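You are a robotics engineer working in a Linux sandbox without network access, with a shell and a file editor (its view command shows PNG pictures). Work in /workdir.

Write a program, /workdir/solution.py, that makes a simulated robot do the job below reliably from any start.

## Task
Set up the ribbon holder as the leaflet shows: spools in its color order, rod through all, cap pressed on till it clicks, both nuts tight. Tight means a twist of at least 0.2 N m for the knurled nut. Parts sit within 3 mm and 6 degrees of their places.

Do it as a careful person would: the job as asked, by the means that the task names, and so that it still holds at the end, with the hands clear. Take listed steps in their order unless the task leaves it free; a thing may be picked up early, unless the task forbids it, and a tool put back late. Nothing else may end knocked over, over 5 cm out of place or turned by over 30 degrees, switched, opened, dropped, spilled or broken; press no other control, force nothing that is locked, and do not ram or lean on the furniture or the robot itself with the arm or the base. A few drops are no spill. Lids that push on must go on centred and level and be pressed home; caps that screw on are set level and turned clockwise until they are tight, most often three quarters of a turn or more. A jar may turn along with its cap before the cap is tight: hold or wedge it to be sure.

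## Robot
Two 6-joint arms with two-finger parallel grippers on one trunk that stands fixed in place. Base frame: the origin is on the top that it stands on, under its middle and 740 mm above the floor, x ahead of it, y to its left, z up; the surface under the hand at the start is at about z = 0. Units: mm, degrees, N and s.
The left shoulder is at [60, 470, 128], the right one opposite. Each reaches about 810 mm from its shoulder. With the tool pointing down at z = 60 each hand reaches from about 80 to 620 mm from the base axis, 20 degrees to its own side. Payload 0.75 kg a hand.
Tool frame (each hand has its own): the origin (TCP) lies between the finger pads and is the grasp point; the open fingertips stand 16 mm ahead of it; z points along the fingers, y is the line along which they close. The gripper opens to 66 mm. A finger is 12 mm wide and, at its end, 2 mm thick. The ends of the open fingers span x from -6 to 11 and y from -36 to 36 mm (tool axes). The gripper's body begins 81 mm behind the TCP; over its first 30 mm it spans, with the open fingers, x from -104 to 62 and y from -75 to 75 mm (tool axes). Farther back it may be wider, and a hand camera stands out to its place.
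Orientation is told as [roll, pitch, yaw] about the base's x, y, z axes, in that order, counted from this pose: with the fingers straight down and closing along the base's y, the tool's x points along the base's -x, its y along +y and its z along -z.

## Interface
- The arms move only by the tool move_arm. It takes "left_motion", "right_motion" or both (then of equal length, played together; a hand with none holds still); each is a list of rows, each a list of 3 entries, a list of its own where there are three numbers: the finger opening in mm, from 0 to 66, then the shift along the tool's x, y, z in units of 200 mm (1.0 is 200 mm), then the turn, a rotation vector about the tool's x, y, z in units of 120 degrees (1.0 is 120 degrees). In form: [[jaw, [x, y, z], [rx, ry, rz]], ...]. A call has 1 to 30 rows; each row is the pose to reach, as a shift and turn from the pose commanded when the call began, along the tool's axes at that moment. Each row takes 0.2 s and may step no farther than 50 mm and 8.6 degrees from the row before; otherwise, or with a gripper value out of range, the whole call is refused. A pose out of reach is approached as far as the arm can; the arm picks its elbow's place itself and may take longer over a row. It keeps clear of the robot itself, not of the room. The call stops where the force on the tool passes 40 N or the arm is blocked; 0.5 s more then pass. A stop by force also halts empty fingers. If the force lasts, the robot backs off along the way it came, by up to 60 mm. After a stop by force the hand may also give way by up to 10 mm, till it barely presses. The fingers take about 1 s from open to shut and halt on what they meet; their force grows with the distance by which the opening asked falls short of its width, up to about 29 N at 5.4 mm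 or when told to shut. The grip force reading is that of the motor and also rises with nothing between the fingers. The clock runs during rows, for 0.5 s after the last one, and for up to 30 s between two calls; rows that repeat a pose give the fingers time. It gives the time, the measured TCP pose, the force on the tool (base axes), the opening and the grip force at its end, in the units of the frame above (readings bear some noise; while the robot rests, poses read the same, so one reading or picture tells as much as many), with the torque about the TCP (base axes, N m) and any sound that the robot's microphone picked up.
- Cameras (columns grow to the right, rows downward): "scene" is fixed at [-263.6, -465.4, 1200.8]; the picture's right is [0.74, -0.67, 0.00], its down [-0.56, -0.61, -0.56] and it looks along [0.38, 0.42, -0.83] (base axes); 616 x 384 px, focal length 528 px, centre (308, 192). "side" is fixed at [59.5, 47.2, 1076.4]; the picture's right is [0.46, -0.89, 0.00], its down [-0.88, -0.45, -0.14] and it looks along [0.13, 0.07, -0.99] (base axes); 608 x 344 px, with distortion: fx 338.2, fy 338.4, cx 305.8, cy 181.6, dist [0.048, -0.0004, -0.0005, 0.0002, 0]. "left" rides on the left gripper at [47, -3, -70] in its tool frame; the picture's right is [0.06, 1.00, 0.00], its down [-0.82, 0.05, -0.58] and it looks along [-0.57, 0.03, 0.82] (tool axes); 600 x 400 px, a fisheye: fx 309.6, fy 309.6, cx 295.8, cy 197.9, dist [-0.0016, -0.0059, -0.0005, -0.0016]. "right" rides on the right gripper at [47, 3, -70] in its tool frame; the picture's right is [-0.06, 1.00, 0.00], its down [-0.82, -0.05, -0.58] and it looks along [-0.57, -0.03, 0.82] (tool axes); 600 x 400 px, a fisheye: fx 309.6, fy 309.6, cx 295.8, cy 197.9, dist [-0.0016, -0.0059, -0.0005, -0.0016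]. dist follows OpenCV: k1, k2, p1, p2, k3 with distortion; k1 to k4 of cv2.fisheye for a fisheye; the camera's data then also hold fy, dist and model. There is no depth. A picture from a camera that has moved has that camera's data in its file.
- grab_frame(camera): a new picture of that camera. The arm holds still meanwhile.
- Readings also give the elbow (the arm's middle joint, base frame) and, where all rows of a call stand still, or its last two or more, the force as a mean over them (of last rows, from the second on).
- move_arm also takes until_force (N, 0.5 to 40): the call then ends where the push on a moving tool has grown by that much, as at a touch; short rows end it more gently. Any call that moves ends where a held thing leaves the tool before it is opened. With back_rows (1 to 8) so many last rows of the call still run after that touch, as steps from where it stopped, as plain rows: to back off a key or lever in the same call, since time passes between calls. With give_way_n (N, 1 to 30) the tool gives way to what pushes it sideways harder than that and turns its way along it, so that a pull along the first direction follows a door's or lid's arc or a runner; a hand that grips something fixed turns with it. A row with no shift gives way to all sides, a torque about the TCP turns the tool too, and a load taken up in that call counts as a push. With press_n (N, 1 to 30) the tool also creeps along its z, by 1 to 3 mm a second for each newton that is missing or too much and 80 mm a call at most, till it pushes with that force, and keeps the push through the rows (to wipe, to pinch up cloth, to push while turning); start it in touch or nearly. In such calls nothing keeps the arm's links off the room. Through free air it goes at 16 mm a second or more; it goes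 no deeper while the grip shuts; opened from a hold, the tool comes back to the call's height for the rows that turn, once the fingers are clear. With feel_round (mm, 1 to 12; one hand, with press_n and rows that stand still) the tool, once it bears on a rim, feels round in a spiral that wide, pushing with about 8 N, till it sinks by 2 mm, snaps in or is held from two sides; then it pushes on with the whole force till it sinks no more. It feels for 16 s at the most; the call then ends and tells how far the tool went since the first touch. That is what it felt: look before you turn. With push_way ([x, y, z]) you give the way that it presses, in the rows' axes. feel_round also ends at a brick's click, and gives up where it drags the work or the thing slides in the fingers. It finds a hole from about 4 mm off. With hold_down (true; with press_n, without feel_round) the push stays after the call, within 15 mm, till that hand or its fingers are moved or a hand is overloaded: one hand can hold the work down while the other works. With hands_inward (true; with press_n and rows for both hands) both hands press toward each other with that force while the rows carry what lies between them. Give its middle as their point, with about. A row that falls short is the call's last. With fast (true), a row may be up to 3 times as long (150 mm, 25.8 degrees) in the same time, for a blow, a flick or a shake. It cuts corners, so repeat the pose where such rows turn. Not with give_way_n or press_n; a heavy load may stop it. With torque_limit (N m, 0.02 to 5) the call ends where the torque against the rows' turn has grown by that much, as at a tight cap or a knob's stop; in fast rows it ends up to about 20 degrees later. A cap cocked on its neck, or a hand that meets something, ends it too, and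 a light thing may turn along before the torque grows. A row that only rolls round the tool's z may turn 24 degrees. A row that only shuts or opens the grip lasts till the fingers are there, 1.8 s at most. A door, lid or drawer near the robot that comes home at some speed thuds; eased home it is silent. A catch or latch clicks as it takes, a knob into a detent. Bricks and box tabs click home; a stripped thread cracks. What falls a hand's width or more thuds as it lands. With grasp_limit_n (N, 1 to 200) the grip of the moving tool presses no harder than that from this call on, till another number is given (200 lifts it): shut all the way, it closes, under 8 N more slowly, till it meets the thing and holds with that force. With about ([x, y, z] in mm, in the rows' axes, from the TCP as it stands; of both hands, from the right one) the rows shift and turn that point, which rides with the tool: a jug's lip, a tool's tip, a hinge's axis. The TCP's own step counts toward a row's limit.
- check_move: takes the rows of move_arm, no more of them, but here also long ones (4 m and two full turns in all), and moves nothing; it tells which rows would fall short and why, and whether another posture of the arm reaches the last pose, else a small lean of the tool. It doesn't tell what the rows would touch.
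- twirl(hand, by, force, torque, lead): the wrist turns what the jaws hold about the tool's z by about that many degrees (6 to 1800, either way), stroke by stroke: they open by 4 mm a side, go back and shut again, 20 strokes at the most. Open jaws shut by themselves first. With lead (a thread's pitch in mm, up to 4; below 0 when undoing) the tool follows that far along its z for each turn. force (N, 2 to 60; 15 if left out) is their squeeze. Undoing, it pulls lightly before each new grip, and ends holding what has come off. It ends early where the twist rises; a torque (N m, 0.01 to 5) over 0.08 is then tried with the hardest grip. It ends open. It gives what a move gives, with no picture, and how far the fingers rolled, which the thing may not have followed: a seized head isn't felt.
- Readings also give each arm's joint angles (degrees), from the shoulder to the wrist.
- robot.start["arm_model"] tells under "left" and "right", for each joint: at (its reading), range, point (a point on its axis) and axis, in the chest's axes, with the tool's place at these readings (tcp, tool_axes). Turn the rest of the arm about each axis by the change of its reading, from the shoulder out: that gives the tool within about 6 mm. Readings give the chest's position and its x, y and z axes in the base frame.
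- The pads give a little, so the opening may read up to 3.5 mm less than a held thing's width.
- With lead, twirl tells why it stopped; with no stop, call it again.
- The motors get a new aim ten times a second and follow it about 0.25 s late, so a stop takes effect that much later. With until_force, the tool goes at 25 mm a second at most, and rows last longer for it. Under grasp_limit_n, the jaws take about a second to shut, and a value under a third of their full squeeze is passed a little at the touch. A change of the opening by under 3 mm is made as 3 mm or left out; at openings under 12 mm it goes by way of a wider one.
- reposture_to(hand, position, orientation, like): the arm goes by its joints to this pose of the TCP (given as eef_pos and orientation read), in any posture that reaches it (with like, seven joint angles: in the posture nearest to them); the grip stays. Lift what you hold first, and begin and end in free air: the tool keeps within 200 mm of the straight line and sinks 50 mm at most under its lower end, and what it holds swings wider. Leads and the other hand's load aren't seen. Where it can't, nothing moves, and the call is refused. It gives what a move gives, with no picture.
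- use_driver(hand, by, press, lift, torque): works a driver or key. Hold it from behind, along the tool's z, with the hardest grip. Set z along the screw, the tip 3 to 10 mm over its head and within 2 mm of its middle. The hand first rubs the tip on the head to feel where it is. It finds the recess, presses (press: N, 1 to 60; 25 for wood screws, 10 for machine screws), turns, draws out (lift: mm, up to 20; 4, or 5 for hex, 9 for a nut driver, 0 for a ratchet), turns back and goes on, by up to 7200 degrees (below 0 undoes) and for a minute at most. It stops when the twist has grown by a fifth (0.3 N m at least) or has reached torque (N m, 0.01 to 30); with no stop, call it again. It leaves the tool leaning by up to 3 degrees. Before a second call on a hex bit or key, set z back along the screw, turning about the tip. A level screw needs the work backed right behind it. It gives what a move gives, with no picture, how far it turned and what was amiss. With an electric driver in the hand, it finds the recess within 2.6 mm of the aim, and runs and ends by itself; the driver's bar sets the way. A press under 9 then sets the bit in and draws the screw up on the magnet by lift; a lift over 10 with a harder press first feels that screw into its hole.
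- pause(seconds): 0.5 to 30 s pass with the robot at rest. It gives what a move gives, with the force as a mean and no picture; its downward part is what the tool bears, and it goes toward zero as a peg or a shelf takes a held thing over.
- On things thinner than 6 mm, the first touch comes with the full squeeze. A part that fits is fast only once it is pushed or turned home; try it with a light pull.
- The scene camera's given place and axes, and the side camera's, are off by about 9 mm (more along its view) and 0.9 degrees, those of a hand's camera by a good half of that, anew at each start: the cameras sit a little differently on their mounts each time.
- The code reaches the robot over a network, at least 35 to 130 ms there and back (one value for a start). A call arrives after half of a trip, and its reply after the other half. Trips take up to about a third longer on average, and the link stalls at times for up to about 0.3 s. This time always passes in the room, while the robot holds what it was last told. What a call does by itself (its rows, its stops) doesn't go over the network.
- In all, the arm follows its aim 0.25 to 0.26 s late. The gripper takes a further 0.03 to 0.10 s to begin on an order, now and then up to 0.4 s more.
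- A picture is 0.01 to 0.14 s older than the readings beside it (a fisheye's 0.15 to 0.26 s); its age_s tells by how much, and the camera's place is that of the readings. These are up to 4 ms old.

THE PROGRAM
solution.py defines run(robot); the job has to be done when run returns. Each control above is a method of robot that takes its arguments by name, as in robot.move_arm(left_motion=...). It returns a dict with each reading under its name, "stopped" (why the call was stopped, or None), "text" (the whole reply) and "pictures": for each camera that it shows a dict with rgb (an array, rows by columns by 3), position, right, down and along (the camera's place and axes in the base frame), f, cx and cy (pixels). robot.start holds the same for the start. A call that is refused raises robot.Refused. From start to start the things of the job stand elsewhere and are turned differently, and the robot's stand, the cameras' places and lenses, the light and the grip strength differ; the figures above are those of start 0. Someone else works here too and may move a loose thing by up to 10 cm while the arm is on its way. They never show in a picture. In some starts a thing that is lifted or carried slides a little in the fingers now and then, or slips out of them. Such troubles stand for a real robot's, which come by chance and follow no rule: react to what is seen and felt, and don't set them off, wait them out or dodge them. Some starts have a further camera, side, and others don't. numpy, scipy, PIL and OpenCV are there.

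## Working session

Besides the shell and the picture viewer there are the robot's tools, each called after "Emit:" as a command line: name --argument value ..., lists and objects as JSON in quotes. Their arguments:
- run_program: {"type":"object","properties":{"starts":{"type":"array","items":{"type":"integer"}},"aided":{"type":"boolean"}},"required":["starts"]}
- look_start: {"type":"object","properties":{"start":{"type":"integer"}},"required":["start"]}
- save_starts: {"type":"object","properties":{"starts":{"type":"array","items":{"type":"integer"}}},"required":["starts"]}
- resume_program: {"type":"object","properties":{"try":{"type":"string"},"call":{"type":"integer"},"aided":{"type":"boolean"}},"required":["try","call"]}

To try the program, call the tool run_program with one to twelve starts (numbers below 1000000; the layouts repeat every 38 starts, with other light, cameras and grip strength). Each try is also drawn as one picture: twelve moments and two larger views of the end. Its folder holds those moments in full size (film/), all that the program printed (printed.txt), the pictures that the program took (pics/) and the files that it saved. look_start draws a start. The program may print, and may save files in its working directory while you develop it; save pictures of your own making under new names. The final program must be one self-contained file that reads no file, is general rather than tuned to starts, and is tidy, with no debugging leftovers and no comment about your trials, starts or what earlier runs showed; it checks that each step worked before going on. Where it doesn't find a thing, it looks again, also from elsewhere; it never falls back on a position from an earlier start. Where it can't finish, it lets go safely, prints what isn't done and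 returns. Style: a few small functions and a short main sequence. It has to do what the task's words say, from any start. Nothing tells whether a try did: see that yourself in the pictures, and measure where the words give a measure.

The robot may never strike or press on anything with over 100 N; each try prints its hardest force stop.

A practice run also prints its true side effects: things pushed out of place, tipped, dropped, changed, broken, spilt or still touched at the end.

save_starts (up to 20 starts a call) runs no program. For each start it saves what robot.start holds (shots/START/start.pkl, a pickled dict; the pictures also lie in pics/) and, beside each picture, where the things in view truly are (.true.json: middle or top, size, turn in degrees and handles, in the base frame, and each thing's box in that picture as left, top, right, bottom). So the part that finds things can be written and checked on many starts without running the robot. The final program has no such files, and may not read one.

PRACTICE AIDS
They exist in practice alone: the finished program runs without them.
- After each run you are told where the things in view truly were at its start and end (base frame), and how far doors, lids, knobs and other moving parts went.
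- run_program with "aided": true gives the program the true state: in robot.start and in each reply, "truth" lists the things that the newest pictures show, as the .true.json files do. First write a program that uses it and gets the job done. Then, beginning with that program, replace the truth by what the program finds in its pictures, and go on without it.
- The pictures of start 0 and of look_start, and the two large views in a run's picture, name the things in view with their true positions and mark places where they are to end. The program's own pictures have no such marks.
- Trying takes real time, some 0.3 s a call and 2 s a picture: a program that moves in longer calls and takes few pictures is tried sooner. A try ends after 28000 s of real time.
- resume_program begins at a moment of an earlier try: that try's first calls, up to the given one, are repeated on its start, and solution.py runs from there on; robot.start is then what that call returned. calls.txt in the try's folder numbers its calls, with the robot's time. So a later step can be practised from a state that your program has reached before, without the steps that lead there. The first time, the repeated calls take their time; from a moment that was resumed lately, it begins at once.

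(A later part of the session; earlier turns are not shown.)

```bash
cd /workdir; cat src/i_steps.py src/j_main.py
```

```text
# ---------------------------------------------------------------- the steps

ROD_SEAT = pose((0, -WALL_OUT - 11.4, ROD_HEIGHT))
CAP_SEAT = pose((0, WALL_OUT + 12, ROD_HEIGHT))
BAR_SEAT = pose((STUD_X, 0, COLLAR_TOP + 5.4))
STROKE = 160  # degrees that the wrist rolls either way
TIGHT, FREE_TWIST = 0.38, 0.1  # N m: the twist to reach, and the most that the wrist's own friction adds to it
# sideways shifts to try, in this order, where something does not go in
SEARCH = np.array([(0, 0), (0, 0), (0, 1), (0, -1), (1, 0), (-1, 0), (0, 2), (0, -2),
                   (1, 1), (-1, -1), (1, -1), (-1, 1)])


def lower(arm, place, heights):
    """Lowers the held thing through heights over its place; returns whether nothing held it up."""
    for height in heights:
        arm.move(shifted(place, Z * height) @ inv(arm.held), speed=3, learn=False)
        log('  going', height, miss_of(arm, place), arm.force)
        if miss_of(arm, place)[2] > height + 3.3:
            return False
    return True


def centre(arm, place):
    """Sets the held thing down again and again until it is at its place along the rod."""
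    aim = place
    for _ in range(4):
        if abs(miss_of(arm, place)[1]) > 1:
            aim = shifted(aim, -Y * 0.5 * miss_of(arm, place)[1])
            lower(arm, aim, (5, -1))
    log('  down', miss_of(arm, place), arm.force)


def set_in(cell, arm, seat):
    """Lowers a divider, a spool or the bar into its seat."""
    kind = arm.thing.kind
    depth = int(kind.lead[2]) - 14
    for attempt, (x, y) in enumerate(SEARCH):
        watched = attempt > 0 and kind is not BAR
        if watched and attempt == 1:
            facing = 90 if arm is cell.left else -90
            cell.watch(arm.other, arm.tool[:3, 3], [facing * part for part in (0.8, 1, 0.6, 0.4)], 45, 160)
        aim = shifted(sight(cell, arm, watched) @ seat, (x, y, 0))
        arm.run_up(shifted(aim, Z * (depth + 4)) @ inv(arm.held), Z * 10, 1.0, 3)
        if lower(arm, aim, [*range(depth - 6, 0, -8), -1]):
            place = sight(cell, arm, watched) @ seat
            centre(arm, place)
            if miss_of(arm, place)[2] < 2.5:
                return
        arm.move(shifted(aim, kind.lead) @ inv(arm.held), speed=4, learn=False)
    raise Trouble(f'the {kind.name} does not go in')


def rod_tool(arm, place, tip):
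    """The tool's pose that holds the rod in line with its place, with its tip at this y."""
    return place @ pose(Y * (tip - ROD_LENGTH - ROD_SEAT[1, 3])) @ inv(arm.held)


def feed(arm, place, tips):
    """Pushes the rod's tip on to one y after another; returns whether nothing held it up."""
    for tip in tips:
        tool = rod_tool(arm, place, tip)
        arm.move(tool, speed=4, learn=False)
        log('  feed', tip, miss_of(arm, tool @ arm.held), arm.force)
        if tool[1, 3] - arm.tool[1, 3] > 3.3:
            return False
    return True


def thread_rod(cell, arm, seat):
    """Pushes the rod through both walls and all between."""
    cell.watch(arm.other, (0, -WALL_OUT - 25, ROD_HEIGHT), (0, -15, 15, -30), 37, 80)
    arm.run_up(rod_tool(arm, sight(cell, arm, True) @ seat, -WALL_OUT - 8), -10 * Y)
    for x, z in SEARCH * 1.5:
        holder = sight(cell, arm, True)
        place = shifted(holder @ seat, (x, 0, z))
        arm.run_up(rod_tool(arm, place, -WALL_OUT - 4), -10 * Y, 1.2)
        if feed(arm, place, (-WALL_OUT + 6, -WALL_OUT + 14)):
            break
        feed(arm, place, [-WALL_OUT - 8])
    else:
        raise Trouble('the rod does not go into the holder')
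    cell.follow(arm.other, cell.park(arm.other))
    pivot = holder @ pose((0, -WALL_IN, ROD_HEIGHT - 0.5))
    for edge in (-59, -21, 17, 55, WALL_IN):
        for x, z in SEARCH * 4 / (edge + WALL_IN):
            place = pivot @ pose(turn=np.degrees([z, 0, -x])) @ pose((0, WALL_IN, -ROD_HEIGHT)) @ seat
            feed(arm, place, [edge - 8])
            if feed(arm, place, (edge + 6, edge + 13)):
                break
        else:
            feed(arm, holder @ seat, [-WALL_OUT - 20])
            raise Trouble('the rod does not go through')
    feed(arm, holder @ seat, [ROD_SEAT[1, 3] + ROD_LENGTH + 1.5])


def back_rod(cell, arm):
    """Takes hold of the head of the rod in the holder."""
    rod = next(thing for thing in cell.seated if thing.kind is ROD)
    plan = workable(cell, rod, plans(cell, rod, ROD_SEAT, ROD_SEAT, [arm]))
    holder = sight_holder(cell, arm, approach(cell, rod, plan))
    shut_on(rod, plan, shifted(holder @ plan.start, -Y * 2))


def press_cap(cell, arm, seat):
    """Presses the cap on until it clicks, while the other hand backs the rod."""
    arm.snapped = False
    for x, z in SEARCH[:8] * 1.2:
        back_rod(cell, arm.other)
        place = shifted(sight(cell, arm) @ seat, (x, 0, z))
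        tool = place @ inv(arm.held)
        arm.run_up(shifted(tool, Y * 21), Y * 10)
        arm.move(shifted(tool, Y * 10), speed=3, learn=False)
        log('  cap on', miss_of(arm, place), arm.force)
        if miss_of(arm, place)[1] < 13.5:
            arm.move(shifted(tool, Y * 2), speed=3, learn=False)
            for force in range(8, 37, 4):
                arm.other.press(Y * min(force + 8, 30))
                arm.press(-Y * force)
                log('  cap', force, miss_of(arm, place), arm.force, 'other', arm.other.tool[:3, 3], arm.other.force)
                if arm.snapped or arm.reply['stopped']:
                    break
            arm.press(-Y * 4)
        if arm.snapped:
            arm.set_jaw(jaw_for(arm.opening), relax=False)
        else:
            arm.move(shifted(tool, CAP.lead), speed=3, learn=False)
        arm.other.press(Y * 4)
        arm.other.set_jaw(jaw_for(arm.other.opening), relax=False)
        let_go(arm.other)
        if arm.snapped:
            return
    raise Trouble('the cap does not click on')


def stand_nut(cell, arm, seat):
    """Stands the held nut on the tip of its stud."""
    for x, y in SEARCH[:6] * 0.8:
        aim = shifted(sight(cell, arm) @ seat, (x, y, NUT_TRAVEL))
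        arm.run_up(shifted(aim, Z * 7) @ inv(arm.held), Z * 10, 0.6, 4)
        lower(arm, aim, [-1.5])
        if miss_of(arm, aim)[2] < 1.6:
            return
        arm.move(shifted(aim, Z * 17) @ inv(arm.held), speed=4, learn=False)
    raise Trouble('the nut does not go on its stud')


def over_nut(arm, place, height):
    """The tool's pose in line with a stud, turned as it is now."""
    return hand_pose(place[:3, 3] + Z * (height + 12), heading(-arm.tool[:3, 0]))


def regrip_nut(cell, arm, place, height):
    """Winds the wrist back and grips the nut anew; returns how far it still is above its seat."""
    arm.set_jaw(38)
    arm.spin(-STROKE)
    arm.run_up(over_nut(arm, place, height), Z * 14, 1.0, 4)
    picture = cell.look(arm)
    found = fit(NUT.shape, [picture], shifted(place, Z * height), (1, 1, 3, 1, 1, 1), (12, 8, 4, 3, 2))
    log('  nut', found.share, found.count, found.frame[:3, 3] - place[:3, 3])
    if found.share < 0.35 or found.frame[2, 3] - place[2, 3] > NUT_TRAVEL + 2:
        keep('nut', picture, [(NUT.shape, found.frame)])
        raise Trouble('the nut is not on its stud')
    arm.set_jaw(0)
    arm.press(-Z * 5, 2)
    return found.frame[2, 3] - place[2, 3]


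def tighten(arm):
    """Turns the nut step by step until it is tight, the fingers slide or the wrist is spent; returns the twist."""
    most, hard_steps, roll = 0.0, 0, -STROKE
    while most < TIGHT and hard_steps < 9 and roll < STROKE - 5 and not arm.reply['stopped']:
        hard_steps += most > 2 * FREE_TWIST
        roll += 4 if hard_steps else 9
        arm.spin(roll)
        most = max(most, arm.torque[2])
        log('    turn', roll, arm.tool[:3, 3], arm.force, arm.torque * 10, arm.opening, only=most > 0.15)
    return most


def screw_nut(cell, arm, place, height):
    """Runs the nut that stands so high over its place down the stud and tightens it."""
    arm.move(over_nut(arm, place, STANDOFF))
    twists = []
    for _ in range(16):
        height = regrip_nut(cell, arm, place, height)
        if height > 1.6:
            arm.spin(STROKE)
            height -= 0.9
        else:
            twists.append(tighten(arm))
            log('  twists', twists)
            if twists[-1] >= TIGHT or sum(twist > 0.2 + FREE_TWIST for twist in twists) > 1:
                arm.set_jaw(38)
                arm.spin(0)
                return let_go(arm)
            height = max(0.0, height - 0.8)
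    raise Trouble('the nut does not get tight')


# ---------------------------------------------------------------- the job


def free_hands(cell):
    """Takes both hands away from whatever they were at, and lays down what they carry."""
    for arm in cell.arms:
        if arm.thing in cell.seated or arm.thing is None and arm.jaw < OPEN:
            let_go(arm)
        if arm.tool[2, 3] < 110:
            arm.move(raised(arm, arm.tool, min(arm.tool[2, 3] + 40, 110)), speed=10)
    for arm in cell.arms:
        if arm.thing:
            put_aside(cell, arm)


def put_in(cell, kind, seat, action):
    """Takes a loose part to its seat and leaves it there; returns the plan."""
    things = [thing for thing in cell.loose if thing.kind is kind]
    if not things:
        raise Trouble(f'no {kind.name} is to be seen')
    plan = fetch(cell, max(things, key=lambda each: norm(each.frame[:3, 3] - cell.left.shoulder)), seat)
    action(cell, plan.arm, plan.goal)
    let_go(plan.arm)
    return plan


def secure(cell, thing, plan, play=1.3):
    """Checks a part in its seat and sets it anew where it needs that; tightens a nut."""
    arm, kind = plan.arm, thing.kind
    for tries_left in (3, 2, 1, 0):
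        holder, frame = inspect(cell, plan, thing)
        if frame is None:
            break
        place = holder @ plan.goal
        miss = frame[:3, 3] - place[:3, 3]
        if kind is CAP and not arm.snapped or kind is NUT and norm(miss[:2]) > 2:
            log('AGAIN')
            shut_on(thing, plan, frame)
            arm.move(shifted(arm.tool, kind.lead * 0.75), speed=6)
            (press_cap if kind is CAP else stand_nut)(cell, arm, plan.goal)
        elif kind in SPOOLS.values() and abs(miss[1]) > play and tries_left > 1:
            log('AGAIN')
            shut_on(thing, plan, frame)
            lower(arm, place, (5, -1))
            centre(arm, place)
        else:
            return screw_nut(cell, arm, place, miss[2]) if kind is NUT else None
        let_go(arm)
    raise Trouble(f'the {kind.name} is not in its seat')


def visit(cell, thing, seat):
    """Brings an open hand before a thing's seat; returns its plan, None if no hand gets there."""
    plan = workable(cell, thing, plans(cell, thing, seat, seat))
    if plan:
        cell.travel(plan.arm, backed(plan.goal @ plan.hold, STANDOFF))
    return plan


def recover(cell, thing, seat, shift):
    """Frees the hands and looks at a seat; returns a plan for the part if it is there, else looks over the table."""
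    free_hands(cell)
    plan = visit(cell, thing, seat)
    if plan and inspect(cell, plan, thing)[1] is not None:
        return plan
    cell.survey(shift)
    cell.take_stock()
    return None


def install(cell, kind, seat, action):
    """Gets a part into its seat, starting anew after a mishap."""
    thing = Thing(kind, seat)
    for shift in (None, *SURVEY_SHIFTS * 2):
        try:
            secure(cell, thing, shift and recover(cell, thing, seat, shift) or put_in(cell, kind, seat, action))
            return cell.seated.append(Thing(kind, seat))
        except Trouble as trouble:
            log('TROUBLE', trouble)
            problem = trouble
    raise problem


def check_spools(cell):
    """Centres any spool that the rod has pushed aside."""
    for thing in cell.seated:
        try:
            plan = thing.kind in SPOOLS.values() and visit(cell, thing, thing.frame)
            if plan:
                secure(cell, thing, plan, 1.8)
        except Trouble as trouble:
            print(f'The {thing.kind.name} may be off centre: {trouble}')
            free_hands(cell)


def steps(order):
    """The job's steps in their order, as (kind of part, its seat, how it gets there)."""
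    return [*((DIVIDER, pose((0, slot * PITCH, 38)), set_in) for slot in (-1.5, -0.5, 0.5, 1.5)),
            *((SPOOLS[colour], pose((0, (2 - bay) * PITCH, 38)), set_in) for bay, colour in enumerate(order)),
            (ROD, ROD_SEAT, thread_rod), (CAP, CAP_SEAT, press_cap), (BAR, BAR_SEAT, set_in),
            *((NUT, pose((STUD_X, side * STUD_Y, NUT_HEIGHT)), stand_nut) for side in (-1, 1))]


def stand_clear(cell):
    """Lets go of everything and parks the hands."""
    with suppress(Trouble):
        free_hands(cell)
    for arm in cell.arms:
        with suppress(Trouble):
            cell.follow(arm, cell.park(arm))


def run(robot):
    cell, job = Cell(robot), []
    try:
        job = steps(get_ready(cell))
        for step in job:
            install(cell, *step)
        check_spools(cell)
        print('The ribbon holder is set up.')
    except Trouble as trouble:
        missing = [kind.name for kind, _, _ in job[len(cell.seated):]] if job else ['all parts']
        print(f'Stopped because {trouble}. Not installed: {", ".join(missing) or "nothing"}.')
    stand_clear(cell)
```

```bash
cd /workdir; cat src/a_geometry.py src/b_shapes.py src/c_parts.py; cat exp6.py; cat mk.sh
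```

```text
import re
from collections import namedtuple
from contextlib import suppress
from copy import copy
from functools import lru_cache
from itertools import product

import cv2
import numpy as np
from scipy.ndimage import gaussian_filter1d
from scipy.spatial import ConvexHull
from scipy.spatial.transform import Rotation

# ---------------------------------------------------------------- poses (4 x 4; mm and degrees)

X, Y, Z = np.eye(3)
DOWN = np.diag([-1.0, 1.0, -1.0, 1.0])


def pose(shift=(0, 0, 0), turn=(0, 0, 0)):
    """The pose with this position and rotation vector."""
    result = np.eye(4)
    result[:3, :3] = cv2.Rodrigues(np.radians(np.asarray(turn, float)))[0]
    result[:3, 3] = shift
    return result


def twist(frame):
    """Position and rotation vector of a pose, as six numbers."""
    return np.r_[frame[:3, 3], Rotation.from_matrix(frame[:3, :3]).as_rotvec(degrees=True)]


def inv(frame):
    return np.linalg.inv(frame)


def apply(frame, points):
    return np.asarray(points, float) @ frame[:3, :3].T + frame[:3, 3]


def unit(vector):
    return vector / (np.linalg.norm(vector, axis=-1, keepdims=True) + 1e-12)


def norm(vector):
    return float(np.linalg.norm(vector))


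def shifted(frame, shift):
    return pose(shift) @ frame


def turned(frame, turn):
    return pose(frame[:3, 3], turn) @ shifted(frame, -frame[:3, 3])


def heading(vector):
    return float(np.degrees(np.arctan2(vector[1], vector[0])))


def wrap(angle, period=360):
    return (angle + period / 2) % period - period / 2


def angle_between(a, b):
    return float(np.degrees(np.arccos(np.clip(unit(a) @ unit(b), -1, 1))))


# ---------------------------------------------------------------- shapes


def box(xs, ys, zs):
    return np.array([[x, y, z] for x in xs for y in ys for z in zs], float)


def circle(radius, sides=32):
    angles = np.arange(sides) * 2 * np.pi / sides
    return radius * np.c_[np.cos(angles), np.sin(angles)]


def lathe(axis, profile, at=(0, 0, 0), sides=32):
    """Corners of a convex body of revolution; profile lists (place along the axis, radius)."""
    return np.vstack([np.insert(circle(radius, sides), axis, place, axis=1) for place, radius in profile]) + at


def rounded(end, radius, fillet):
    """The profile of a cylinder's end with a rounded edge."""
    return [(end - np.sign(end) * fillet * (1 - sin), radius - fillet * (1 - cos)) for cos, sin in circle(1.0, 12)[:4]]


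def plate(half_width, ys, bottom, top, top_radius, bottom_radius=0.0):
    """Corners of an upright plate across y, with rounded corners."""
    arc = circle(1.0, 16)[:5]
    outline = np.vstack([[half_width - top_radius, top - top_radius] + arc * top_radius,
                         [half_width - bottom_radius, bottom + bottom_radius] + arc * [1, -1] * bottom_radius])
    return np.array([[side * x, y, z] for x, z in outline for side in (-1, 1) for y in ys])


def hull_edges(corners):
    """Face planes of a convex body, and its edges as (start, end, one face's normal, the other's)."""
    hull = ConvexHull(corners)
    edges = []
    for face, (triangle, others) in enumerate(zip(hull.simplices, hull.neighbors)):
        for k, other in enumerate(others):
            first, second = hull.equations[[face, other], :3]
            if other > face and first @ second < 0.9999:
                edges.append([*corners[np.delete(triangle, k)], first, second])
    return np.unique(hull.equations.round(6), axis=0), np.array(edges)


def rim_edges(axis, side, centre, radius):
    """The edges round the mouth of a hole in a face that looks along side * axis."""
    ring = lathe(axis, [(0, radius)], sides=16 if radius < 8 else 32)
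    after = np.roll(ring, -1, axis=0)
    normal = np.tile(np.eye(3)[axis] * side, (len(ring), 1))
    scale = radius / norm(ring[0] + after[0]) * 2
    return np.stack([ring * scale + centre, after * scale + centre, normal, -unit(ring + after)], axis=1)


def along_edges(edges, step):
    """Points spread along edges, and the edge of each."""
    counts = np.maximum(1, np.linalg.norm(edges[:, 1] - edges[:, 0], axis=1) / step).astype(int)
    part = np.concatenate([(np.arange(n) + 0.5) / n for n in counts])[:, None]
    index = np.repeat(np.arange(len(edges)), counts)
    return edges[index, 0] + part * (edges[index, 1] - edges[index, 0]), index


class Shape:
    """A rigid thing of convex bodies, with points along its edges; those of blank bodies are not looked for."""

    def __init__(self, colour, bodies, holes=(), blank=(), step=2.0):
        self.colour = colour
        self.solids, outlines = zip(*[hull_edges(body) for body in (*bodies, *blank)])
        self.corners = np.vstack([*bodies, *blank])
        self.skin = np.vstack([self.corners, along_edges(np.vstack(outlines), 4)[0]])
        self.bounds = self.corners.min(0), self.corners.max(0)
        rims = [rim_edges(*hole) for hole in holes]
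        edges = np.vstack([*outlines[:len(bodies)], *rims])
        points, index = along_edges(edges, step)
        start, end, first, second = edges[index].transpose(1, 0, 2)
        of_hole, aside = index >= len(edges) - sum(map(len, rims)), 0.3 * unit(first - second)
        keep = of_hole | (np.minimum(self.distances(points + aside), self.distances(points - aside)) > -0.01)
        self.points, self.tangents = points[keep], unit(end - start)[keep]
        self.faces, self.of_hole = np.stack([first, second], axis=1)[keep], of_hole[keep]
        self.sharp = (self.faces[:, 0] * self.faces[:, 1]).sum(1) < 0.8

    def distances(self, points):
        """How far points are outside the shape, at least."""
        return np.min([(points @ planes[:, :3].T + planes[:, 3]).max(1) for planes in self.solids], axis=0)

    def depth(self, eye, rays):
        """How far each ray goes from the eye, in its own lengths, until it meets the shape."""
        nearest = np.full(len(rays), np.inf)
        for planes in self.solids:
            slope = rays @ planes[:, :3].T
            reach = -(planes[:, :3] @ eye + planes[:, 3]) / np.where(np.abs(slope) < 1e-9, 1e-9, slope)
            enter = np.where(slope < -1e-9, reach, 0).max(1)
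            leave = np.where(slope < -1e-9, np.inf, reach).min(1)
            nearest = np.minimum(nearest, np.where(enter < leave, enter, np.inf))
        return nearest



def gap(first, second, enough=15.0):
    """The least distance between two things, each a shape and its pose; below zero if they overlap."""
    least = enough
    for (shape, frame), (other, other_frame) in ((first, second), (second, first)):
        points = apply(inv(other_frame) @ frame, shape.skin)
        points = points[((points > other.bounds[0] - enough) & (points < other.bounds[1] + enough)).all(1)]
        least = min(least, other.distances(points).min(initial=enough))
    return least

# ---------------------------------------------------------------- the parts
# The holder's frame lies on the table under the rod's middle; y runs along the rod, the studs stand at -x.

TABLE, FLOOR, RAIL_TOP, ROD_HEIGHT, WALL_TOP = -1.3, 10.0, 24.1, 39.0, 59.0
WALL_IN, WALL_OUT, PITCH, ROD_LENGTH = 93.15, 101.2, 38.0, 230.3
STUD_X, STUD_Y, COLLAR_TOP, STUD_TOP = -77.7, 82.2, 19.0, 39.0
NUT_HEIGHT, NUT_TRAVEL = 38.5, 6.0


def make_holder():
    bodies, blank, holes = [box((-98.3, 42.1), (-WALL_OUT, WALL_OUT), (0, FLOOR))], [], []
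    for side in (-1, 1):
        bodies += [plate(42.1, (side * WALL_IN, side * WALL_OUT), FLOOR - 1, WALL_TOP, 8.4),
                   box((-87.2, -63.4), (side * 100, side * 123.2), (0, 1.5)),
                   box((side * 35.2, side * 42.1), (-94, 94), (FLOOR - 1, RAIL_TOP))]
        bodies += [box((side * 26.25, side * 36), (bay * PITCH - 16.55, bay * PITCH + 16.55), (FLOOR - 1, RAIL_TOP))
                   for bay in range(-2, 3)]
        blank += [lathe(2, [(FLOOR, 8), (COLLAR_TOP, 8)], (STUD_X, side * STUD_Y, 0), 12),
                  lathe(2, [(FLOOR, 3.2), (STUD_TOP, 3.2)], (STUD_X, side * STUD_Y, 0), 8)]
        holes += [(1, side, (0, side * WALL_OUT, ROD_HEIGHT), 5.45), (1, -side, (0, side * WALL_IN, ROD_HEIGHT), 5.45)]
    return Shape('holder', bodies, holes, blank, step=2.5)


def finger_pair(opening, outline):
    """Two bodies; the outline lists corners of a finger's inner face as (x, z, thickness)."""
    return [np.array([[x, side * (opening / 2 + y), z] for x, z, thick in outline for y in (0, thick)])
            for side in (-1, 1)]


@lru_cache
def make_fingers(opening):
    """Both fingers in the tool's frame, as its camera sees them."""
    tips = finger_pair(opening, ((-1.3, 15.9, 1.5), (8.6, 15.9, 1.5), (22.3, -40, 17.3), (-11.4, -40, 17.3)))
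    roots = finger_pair(opening - 1, ((-13, -34, 20), (23, -34, 20), (34, -50, 20), (34, -66, 20), (-20, -66, 20)))
    return Shape('dark', tips, blank=roots, step=1.0)


@lru_cache
def finger_bulk(opening):
    """The room that both fingers take up."""
    return Shape('dark', finger_pair(opening, ((-1.5, 15.9, 1.8), (8.6, 15.9, 1.8), (21, -35, 21), (-21.5, -35, 21),
                                               (-29, -54, 22), (-29, -66, 22), (28.5, -66, 22))), step=50)


def spins(axis, step):
    return [pose(turn=axis * angle) for angle in range(0, 360, step)]


def grip(centre, closing, tilt=0.0):
    """A tool pose in a part's frame: down on it, closing along a level heading, tilted about that line."""
    return pose(centre, Z * (closing - 90)) @ DOWN @ pose(turn=Y * tilt)


def nut_grip(tilt, depth):
    """A grip across a nut, with the fingertips' lowest corner near its axis and so far below its middle."""
    lean = 5 * np.sin(np.radians(tilt))
    return grip((-lean, 0, lean - depth), 90, tilt) @ pose((-2.5, 0, -16))


class Kind:
    """A kind of part.

    rests: ways to lie, each a pose over the ground with what then carries the part
    yaws, area: groups of headings, in each of which the best is tried, and the size of the patch of its first colour
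    symmetries: turns that leave it the same
    grips: tool poses in its frame, each with the width between the fingers and a cost
    lead: the shift from its seat at which putting it in begins
    rough: the shape as it looks from afar"""

    def __init__(self, name, shape, rests, yaws, area, symmetries, grips, lead, rough=None):
        self.name, self.shape, self.rests, self.yaws, self.area = name, shape, rests, yaws, area
        self.symmetries, self.grips, self.lead, self.rough = symmetries, grips, lead, rough or shape


def lying(height, turn=(0, 0, 0), support=None):
    return pose(Z * height, turn), support and Shape('wood', [box(*support)])


def make_spool(colour):
    discs = [lathe(1, [(start, radius), (end, radius)], sides=40)
             for start, end, radius in ((-14.1, -12.8, 28), (-12.8, 12.8, 27), (12.8, 14.1, 28))]
    rings = [(1, side, (0, side * 14.1, 0), radius) for side in (-1, 1) for radius in (11.4, 13.5, 25.85)]
    by_rims = [(grip((0, 0, 0), 0, tilt) @ pose((-1.5, 0, -8)), 56, abs(tilt)) for tilt in (0, -45, 45)]
    by_faces = grip((0, 0, 20), 90) @ pose(-X * 3), 28, 30
    return Kind(
        f'{colour} spool', Shape(f'{colour} white', discs, rings),
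        rests=[lying(33, support=((-30, 30), (-28, 28), (-33, -19))), lying(28), lying(14, X * 90)],
        yaws=[range(0, 180, 12)], area=(500, 4500),
        symmetries=[roll @ flip for roll in spins(Y, 10) for flip in spins(Z, 180)],
        grips=[*by_rims, by_faces], lead=Z * 62,
        rough=Shape(colour, discs[1:2], [(1, side, (0, side * 12.8, 0), 11.8) for side in (-1, 1)]))


HOLDER = make_holder()
HAND = Shape('dark', [box((-18, 18), (-76, 76), (-95, -68)), box((18, 64), (-14, 14), (-88, -64)),
                      box((-114, -30), (-33, 33), (-132, -84)), box((-40, 40), (-40, 40), (-220, -92))], step=50)
LEAFLET = Shape('white', [np.array([[x, y, z] for x, z in ((0, 0), (193, 0), (152, 265)) for y in (-210, 210)])],
                step=5)
SPOOLS = {colour: make_spool(colour) for colour in ('red', 'orange', 'yellow', 'green', 'blue')}
DIVIDER = Kind(
    'divider', Shape('white', [plate(34.6, (-2.1, 2.1), -28, 16, 7.5, 1)],
                     [(1, side, (0, side * 2.1, 0), 7.2) for side in (-1, 1)], step=1.5),
    rests=[lying(33, support=((-30, 30), (-17, 17), (-33, -17))), lying(28), lying(2, X * 90)],
    yaws=[range(0, 180, 6)], area=(150, 9000), symmetries=spins(Z, 180),
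    grips=[(grip((0, 0, 8), 90, tilt) @ pose((-3, 0, -6)), 4, 0) for tilt in (0, -15, 15, -30, 30)], lead=Z * 28)
ROD = Kind(
    'rod', Shape('dark white steel', [lathe(1, [*rounded(-12, 10.85, 2.2), (11.3, 10.85)]),
                                      lathe(1, [(10, 4.85), (221, 4.85), (ROD_LENGTH, 2.4)], sides=24)]),
    rests=[lying(22, support=((-16, 16), (20, 195), (-22, 2))), lying(11, X * -1.6)],
    yaws=[range(0, 360, 3)], area=(250, 1200), symmetries=spins(Y, 10),
    grips=[(grip((0, 0, 0), 180, tilt) @ pose((-3, 0, -7)), 22, cost)
           for tilt, cost in ((-15, 35), (-25, 0), (-35, 0), (-45, 0), (-55, 0))], lead=Y * -239 + Z * 8)
CAP = Kind(
    'cap', Shape('dark', [lathe(1, [(-11.5, 11.6), *rounded(11.5, 11.6, 4.1)])], [(1, -1, (0, -11.5, 0), 5.5)], step=1),
    rests=[lying(11.3), lying(12, X * -90)],
    yaws=[range(-90, 0, 15), range(0, 90, 15)], area=(250, 1200), symmetries=spins(Y, 10),
    grips=[(grip((0, 2, 0), closing, way * tilt) @ pose((-3, 0, -8)), 22, cost)
           for closing, way, cost in ((0, -1, 0), (180, 1, 40)) for tilt in (25, 35, 50)], lead=Y * 32)
BAR = Kind(
    'guide bar', Shape('pink', [box((-9, 9), (-97.1, 97.1), (-5.4, 5.4))],
                       [(2, side, (0, end * STUD_Y, side * 5.4), 3.55) for side in (-1, 1) for end in (-1, 1)]),
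    rests=[lying(5.5), lying(9, Y * 90)],
    yaws=[range(0, 180, 3)], area=(1000, 6500),
    symmetries=[roll @ flip for roll in spins(Y, 180) for flip in spins(Z, 180)],
    grips=[(grip((0, along, -2.5), 180, tilt) @ pose(-Z * (16 + abs(tilt) / 8)), 18, cost)
           for along, cost in ((20, 0), (0, 5), (45, 6), (-25, 11), (-50, 17), (72, 90), (-72, 95))
           for tilt in (0, -15, 15, -30, 30)], lead=Z * 34)
NUT_HEAD, NUT_NECK = lathe(2, [(-5.7, 13.25), (4.3, 13.25)]), lathe(2, [(-8.7, 7.6), (-5.5, 7.6)], sides=16)
NUT_FACE, NUT_HOLE = lathe(2, [(3.8, 13.25), (4.3, 13.25)]), (2, 1, (0, 0, 4.3), 3.1)
TURN_OVER = pose(turn=Y * 180)
NUT = Kind(
    'nut', Shape('brass', [NUT_FACE], [NUT_HOLE], [NUT_HEAD - Z * 0.1, NUT_NECK], step=1),
    rests=[lying(8.7), lying(13.25, X * 90), lying(13.25, X * -90)],
    yaws=[range(0, 180, 20)], area=(200, 1200), symmetries=spins(Z, 15),
    grips=[*((nut_grip(tilt, 6.3), 26.5, tilt * 5) for tilt in (0, 20, 40)), (TURN_OVER @ nut_grip(40, 2.6), 26.5, 200)],
    lead=Z * 23, rough=Shape('brass', [NUT_HEAD, NUT_NECK], [NUT_HOLE], step=1))
PARTS = {BAR: 1, NUT: 2, **{spool: 1 for spool in SPOOLS.values()}, ROD: 1, CAP: 1, DIVIDER: 4}
_MOVES=[]; _LAST=None
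_run,_install,_get_ready,_steps=run,install,get_ready,steps
_ORDER=[]; _N=[0]
def get_ready(cell):
    if not _BLOB: _ORDER[:]=_get_ready(cell); checkpoint(cell,order=list(_ORDER),step=0)
    return list(_ORDER)
def install(cell,kind,seat,action):
    _N[0]+=1
    if _N[0]<=len(cell.seated): return
    if _LAST is not None and len(cell.seated)>=_LAST: raise Trouble('enough')
    _install(cell,kind,seat,action); checkpoint(cell,order=list(_ORDER),step=len(cell.seated))
def run(robot):
    global Cell
    robot=Recorder(robot); log('go')
    if _BLOB:
        cell,extra=restore(robot); _ORDER[:]=extra['order']; Cell=lambda r:cell
    try: _run(robot)
    except Exception as e: log(traceback.format_exc()); print('CRASHED',repr(e))
#!/bin/bash
cd /workdir; cat src/*.py rec.py $1 > solution.py
if [ -n "$2" ]; then echo "_BLOB='$(base64 -w0 $2)'" >> solution.py; fi
python -c "import solution"
```

```bash
cd /workdir; cat src/d_vision.py
```

```text
# ---------------------------------------------------------------- pictures

# hue from, hue to, least and most saturation, least and most brightness (the table's is 1)
COLOURS = {
    'holder': (105, 165, 0.12, 0.6, 0.12, 9),
    'pink': (320, 355, 0.2, 0.7, 0.2, 9),
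    'brass': (33, 52, 0.58, 2, 0.15, 1.3),
    'white': (5, 80, 0.025, 0.38, 0.45, 9),
    'dark': (0, 360, -1, 0.3, -1, 0.53),
    'steel': (0, 360, -1, 0.045, -1, 9),
    'red': (348, 372, 0.4, 2, 0.2, 9),
    'orange': (13, 28, 0.58, 2, 0.5, 9),
    'yellow': (36, 58, 0.45, 2, 0.3, 9),
    'green': (112, 165, 0.36, 2, 0.15, 9),
    'blue': (203, 235, 0.36, 2, 0.2, 9),
}
TABLE_RGB = np.array([0.92, 0.98, 1.0])


def ramp(value, edge, width):
    return np.clip((value - edge) / width + 0.5, 0, 1)


class Picture:
    """A hand camera's picture, white-balanced, with the camera's pose and what hides parts of it."""

    def __init__(self, data, frame, gains):
        self.data, self.frame, self.hiding = data, frame, []
        self.rgb = data['rgb'].astype(np.float32) * np.float32(gains)
        shades = self.rgb[::3, ::3].reshape(-1, 3) / TABLE_RGB
        table = shades[(np.ptp(shades, axis=1) < 0.07 * shades[:, 1]) & (shades[:, 1] > 0.45), 1]
        if len(table) > 1500:
            self.rgb /= np.median(table)
        self.hsv = cv2.cvtColor(cv2.GaussianBlur(self.rgb, (0, 0), 0.8), cv2.COLOR_RGB2HSV)
        self.focal = np.array([data['f'], data['fy']])
        self.centre = np.array([data['cx'], data['cy']])
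        self.masks = {}
        self.clear = np.zeros(self.rgb.shape[:2], np.float32)
        cv2.circle(self.clear, tuple(self.centre.astype(int).tolist()), int(self.focal[0]) - 4, 1.0, -1)
        cv2.rectangle(self.clear, (0, 0), (self.clear.shape[1] - 1, self.clear.shape[0] - 1), 0.0, 7)

    def bend(self, angle):
        return angle * (1 + sum(k * angle ** (2 * n + 2) for n, k in enumerate(self.data['dist'])))

    def project(self, points):
        local = apply(inv(self.frame), points)
        radius = np.hypot(local[..., 0], local[..., 1]) + 1e-9
        angle = np.minimum(np.arctan2(radius, local[..., 2]), 1.4)
        return local[..., :2] * (self.bend(angle) / radius)[..., None] * self.focal + self.centre

    def rays(self, pixels):
        offset = (np.asarray(pixels, float) - self.centre) / self.focal
        angle = bent = np.linalg.norm(offset, axis=-1, keepdims=True)
        for _ in range(4):
            angle = angle + bent - self.bend(angle)
        return np.concatenate([unit(offset) * np.sin(angle), np.cos(angle)], axis=-1) @ self.frame[:3, :3].T

    def at_height(self, pixels, height):
        rays = self.rays(pixels)
        return self.frame[:3, 3] + rays * (height - self.frame[2, 3]) / np.minimum(rays[..., 2:], -1e-3)

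    def slant(self, points):
        """The angle from the vertical at which the camera sees points."""
        return np.degrees(np.arccos(unit(self.frame[:3, 3] - points)[..., 2]))

    def covered(self, shape, frame):
        """Which pixels a shape covers."""
        rows, columns = self.clear.shape
        rays = self.rays(np.mgrid[1.5:columns:4, 1.5:rows:4].T.reshape(-1, 2)) @ frame[:3, :3]
        hit = np.isfinite(shape.depth(apply(inv(frame), self.frame[:3, 3]), rays))
        return cv2.dilate(cv2.resize(np.float32(hit).reshape(-1, columns // 4), (columns, rows)), None, iterations=2)

    def shows(self, pixels):
        return sample(self.clear, pixels) > 0.6

    def unhidden(self, points, things):
        """Which points lie behind none of the things."""
        free = np.ones(len(points), bool)
        for shape, frame in things:
            eye = apply(inv(frame), self.frame[:3, 3])
            free[free] = shape.depth(eye, apply(inv(frame), points[free]) - eye) > 0.995
        return free

    def mask(self, colour):
        """How well each pixel matches a colour, from 0 to 1."""
        if ' ' in colour and colour not in self.masks:
            self.masks[colour] = np.max([self.mask(each) for each in colour.split()], axis=0)
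        if colour not in self.masks:
            hue, saturation, value = cv2.split(self.hsv)
            low, high, pale, deep, dim, bright = COLOURS[colour]
            fits = ramp(saturation, pale, 0.02 + 0.2 * abs(pale)) * ramp(-saturation, -deep, 0.08)
            fits *= ramp(value, dim, 0.1) * ramp(-value, -bright, 0.15)
            if high - low < 360:
                fits *= ramp(-np.abs(wrap(hue - (low + high) / 2)), (low - high) / 2, 8)
            if colour == 'dark':
                fits *= 1 - self.mask('holder')
            self.masks[colour] = fits.astype(np.float32)
        return self.masks[colour]


def sample(image, pixels):
    if pixels.size == 0:
        return np.zeros(pixels.shape[:-1] + image.shape[2:], np.float32)
    grid = np.float32(pixels).reshape(-1, pixels.shape[-2], 2)
    values = cv2.remap(image, grid, None, cv2.INTER_LINEAR, borderMode=cv2.BORDER_REPLICATE)
    return values.reshape(pixels.shape[:-1] + image.shape[2:])


# ---------------------------------------------------------------- fitting shapes to edges


def visible_edges(picture, shape, frame, outline_only):
    """Edge points that should show: their indices, pixels, outward normals and which lie on the outline."""
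    eye = apply(inv(frame), picture.frame[:3, 3])
    facing = (shape.faces * unit(eye - shape.points)[:, None]).sum(2)
    contour = (facing.prod(1) < 0) & (outline_only | (facing.max(1) > 0.12 * shape.sharp)) & ~shape.of_hole
    crease = shape.sharp & (facing.min(1) > 0.2) | shape.of_hole & (facing[:, 0] > 0.2)
    index = np.flatnonzero(contour if outline_only else contour | crease)
    index = index[picture.unhidden(apply(frame, shape.points[index]), [(shape, frame)])]
    points = apply(frame, shape.points[index])
    pixels = picture.project(points)
    along = unit(picture.project(points + 0.1 * shape.tangents[index] @ frame[:3, :3].T) - pixels)
    normals = along[:, ::-1] * [1, -1]
    outward = picture.project(points + 0.1 * shape.faces[index].sum(1) @ frame[:3, :3].T) - pixels
    normals *= np.sign((normals * outward).sum(1))[:, None]
    beyond = picture.rays(pixels + 3 * normals) @ frame[:3, :3]
    outline = contour[index] & np.isinf(shape.depth(eye, beyond))
    keep = outline if outline_only else np.ones(len(index), bool)
    return index[keep], pixels[keep], normals[keep], outline[keep]


def match_edges(picture, shape, frame, reach):
    """Looks up to reach pixels across each edge; returns points, pixels found, normals and weights."""
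    coarse = reach > 5
    edges = visible_edges(picture, shape, frame, coarse)
    seen = picture.shows(edges[1]) & picture.unhidden(apply(frame, shape.points[edges[0]]), picture.hiding)
    index, pixels, normals, outline = (part[seen] for part in edges)
    if len(index) == 0:
        return np.zeros((0, 3)), pixels, normals, np.zeros(0)
    stride = 1.0 if coarse else 0.5
    steps = np.arange(-reach - 3, reach + 3.1, stride)
    lines = pixels[:, None] + steps[:, None] * normals[:, None]
    fits = sample(picture.mask(shape.colour), lines)
    before, after = np.roll(fits, int(2.5 / stride), 1), np.roll(fits, -int(2.5 / stride), 1)
    if coarse:
        strength = -gaussian_filter1d(fits, 1.5, axis=1, order=1) * 0.5
    else:
        along = normals[:, None, ::-1] * [1, -1]
        colours = sum(sample(picture.rgb, lines + k * along) for k in (-1.2, 0, 1.2)) / 3
        slope = gaussian_filter1d(colours, 1.4, axis=1, order=1) / stride
        grey = slope.mean(2)
        strength = np.sqrt(grey ** 2 + 3 * ((slope - grey[..., None]) ** 2).sum(2))
    peak = (strength >= np.roll(strength, 1, 1)) & (strength > np.roll(strength, -1, 1)) & (np.abs(steps) <= reach)
    gate = np.where(outline[:, None], np.clip(1.5 * (before - after), 0, 1), np.maximum(before, after))
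    if 'steel' in shape.colour and not coarse:
        gate = np.maximum(gate, 0.7)
    score = np.minimum(strength, 0.12) * gate * peak * picture.shows(lines)
    rows, best = np.arange(len(index)), np.clip((score * np.exp(-(steps / reach) ** 2)).argmax(1), 1, len(steps) - 2)
    low, top, high = (strength[rows, best + k] for k in (-1, 0, 1))
    offset = steps[best] + stride * np.clip(0.5 * (high - low) / (2 * top - low - high + 1e-9), -1, 1)
    return shape.points[index], pixels + offset[:, None] * normals, normals, ramp(score[rows, best], 0.035, 0.05)


def edge_system(picture, matches, frame, pivot):
    """Edge misses in pixels, and how they change as the thing moves about the pivot."""
    local, found, normals, _ = matches
    points = apply(frame, local)
    pixels = picture.project(points)
    pull = np.stack([((picture.project(points + 0.01 * axis) - pixels) * normals).sum(1) * 100
                     for axis in pivot[:3, :3].T], axis=1)
    turn = np.cross(apply(inv(pivot), points), pull) * np.pi / 180
    return ((found - pixels) * normals).sum(1), np.c_[pull, turn]


class Fit:
    """A fitted pose, the share of edges that agree with it, their number and what they tell about it."""

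    def __init__(self, frame, share, count, information):
        self.frame, self.share, self.count, self.information = frame, share, count, information
        self.merit = share * count


def fit(shape, pictures, guess, sigma, reaches=(12, 8, 4, 3, 2), pivot=None):
    """Moves a shape from a guess onto its edges; sigma is the guess's doubt along and about the pivot's axes."""
    pivot = guess if pivot is None else pivot
    offset, prior, change = inv(pivot) @ guess, np.diag(1.0 / np.square(sigma)), np.zeros(6)
    for reach in reaches:
        matches = [match_edges(picture, shape, pivot @ offset, reach) for picture in pictures]
        trust = np.concatenate([match[3] for match in matches])
        for scale in (0.6, 0.35, 0.25):
            systems = [edge_system(p, m, pivot @ offset, pivot) for p, m in zip(pictures, matches)]
            miss, slope = (np.concatenate(part) for part in zip(*systems))
            weight = trust / (1 + (miss / (scale * reach)) ** 2) ** 2 / max(1.0, reach / 3) ** 2
            information = slope.T @ (slope * weight[:, None])
            step = np.linalg.solve(information + prior, slope.T @ (weight * miss) - prior @ change)
            change += step
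            pivot = pivot @ pose(step[:3], step[3:])
    agree = int(((np.abs(miss) < 1.0) & (trust > 0.3)).sum())
    return Fit(pivot @ offset, agree / max(1, len(miss)), agree, information)


def best_fit(shape, pictures, guesses, *settings):
    return max((fit(shape, pictures, guess, *settings) for guess in guesses), key=lambda each: each.merit)


def outline_scores(shape, picture, frame, shifts):
    """For each shift of a pose: how well the outline frames the shape's colour, and how much of it shows."""
    index, _, normals, _ = visible_edges(picture, shape, frame, True)
    if len(index) < 8:
        return np.zeros((2, len(shifts)))
    some = slice(None, None, 1 + len(index) // 70)
    pixels = picture.project(apply(frame, shape.points[index[some]]) + shifts[:, None])
    mask, shown = picture.mask(shape.colour), picture.shows(pixels)
    steps = sum(sample(mask, pixels - k * normals[some]) - sample(mask, pixels + k * normals[some]) for k in (1.5, 4))
    return (steps * shown).mean(1) / 2, shown.mean(1)


def level_grid(span, stride):
    steps = np.arange(-span, span + 0.1, stride)
    return np.array([[x, y, 0] for x in steps for y in steps])


def seek(shape, pictures, guess, shifts, yaws=(0,), most=1):
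    """The shifts and turns of a guess, apart from each other, whose outlines best frame the shape's colour."""
    frames = [turned(guess, Z * yaw) for yaw in yaws]
    scores = np.array([sum(outline_scores(shape, picture, frame, shifts)[0] for picture in pictures)
                       for frame in frames])
    best = []
    while len(best) < most and (not best or scores.max() > 0.2):
        turn, place = np.unravel_index(scores.argmax(), scores.shape)
        best.append(shifted(frames[turn], shifts[place]))
        scores[:, np.linalg.norm(shifts - shifts[place], axis=1) < 25] = -1
    return best


def blobs(picture, colour, height):
    """For each patch of a colour, the 3 mm cells that it would cover if it lay at that height."""
    mask = cv2.morphologyEx(np.uint8(picture.mask(colour) * picture.clear > 0.5), cv2.MORPH_OPEN, np.ones((3, 3)))
    count, labels = cv2.connectedComponents(cv2.morphologyEx(mask, cv2.MORPH_CLOSE, np.ones((7, 7))))
    for label in range(1, count):
        points = picture.at_height(np.argwhere(labels == label)[:, ::-1], height)
        points = points[picture.slant(points) < 52]
        if len(points) > 40:
            cells = np.unique((points[:, :2] / 3).round(), axis=0) * 3
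            yield np.c_[cells, np.zeros(len(cells))]


def contrast(shape, pictures, frame):
    """How well a shape's outline frames its colour in the pictures, up to 1."""
    framed, shown = sum(np.ravel(outline_scores(shape, picture, frame, np.zeros((1, 3)))) for picture in pictures)
    return framed / max(shown, 0.5)


def refit(kind, pictures, guess, doubt=5.0):
    """Fits a resting part anew; returns a score up to 1 and its pose."""
    points = apply(guess, kind.rough.points[::5])
    pictures = [picture for picture in pictures if picture.shows(picture.project(points)).mean() > 0.4]
    pictures.sort(key=lambda picture: picture.slant(points.mean(0)))
    pictures = pictures[:1] + [picture for picture in pictures[1:2] if picture.slant(points.mean(0)) < 40]
    if not pictures:
        return 0.0, guess
    nearest = min(norm(picture.frame[:3, 3] - guess[:3, 3]) for picture in pictures)
    reaches = [reach for reach in (30, 20, 12, 8, 6) if reach < 600 * doubt / nearest] + [4, 3, 2]
    sigma = doubt, doubt, 1, 0.3, 0.3, 8
    found = fit(kind.rough, pictures, guess, sigma, reaches, pose(guess[:3, 3]))
    if nearest < 160 and kind.shape is not kind.rough:
        fine = fit(kind.shape, pictures, found.frame, sigma, (4, 3, 2), pose(found.frame[:3, 3]))
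        found = fine if fine.count > found.count / 2 else found
    return found.share * contrast(kind.rough, pictures, found.frame), found.frame


def way_up(picture, frame):
    """The pose of a nut that lies flat; it is upside down if its upper face shows the neck's step."""
    rings = np.array([lathe(2, [(4.7, radius)], frame[:3, 3]) for radius in np.arange(5.6, 9.7, 0.8)])
    shades = sample(picture.hsv[..., 2], picture.project(rings))
    upturned = np.abs(np.diff(shades, axis=0)).max(0).mean() > 0.055 * shades.mean()
    log('  relief', 10 * np.abs(np.diff(shades, axis=0)).max(0).mean() / shades.mean())
    if upturned == (frame[2, 2] < 0):
        return frame
    return shifted(frame, Z * (-4 if upturned else 4)) @ TURN_OVER


def sightings(kind, rest, pictures, ground):
    """Where the pictures may show a part that rests in this way, as (score, pose)."""
    colour, (least, most) = kind.rough.colour.split()[0], kind.area
    patches = [(picture.slant(cells.mean(0)), picture, cells) for picture in pictures
               for cells in blobs(picture, colour, rest[2, 3]) if least < 9 * len(cells) < most]
    tried = []
    for _, picture, cells in sorted(patches, key=lambda patch: patch[0]):
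        middle = cells.mean(0)
        if ground(middle) is None or sum(norm(middle - other) < 10 for other in tried) > 1:
            continue
        tried.append(middle)
        shifts = (cells - middle)[::1 + len(cells) // 300]
        for yaws in kind.yaws:
            for guess in seek(kind.rough, [picture], shifted(rest, middle + Z * ground(middle)), shifts, yaws, 4):
                if contrast(kind.rough, [picture], guess) > 0.2:
                    yield refit(kind, pictures, guess)


def table_gains(rgb):
    """Gains that give the table, which fills most of a picture's upper part, its known colour."""
    pixels = np.float32(rgb[10:140, 60:540]).reshape(-1, 3) + 1
    plain = (pixels.min(1) > 0.62 * pixels.max(1)) & (pixels.max(1) > 60) & (pixels[:, 2] > 0.9 * pixels[:, 1])
    return TABLE_RGB / np.median(pixels[plain] if plain.sum() > 2000 else pixels, axis=0)
```

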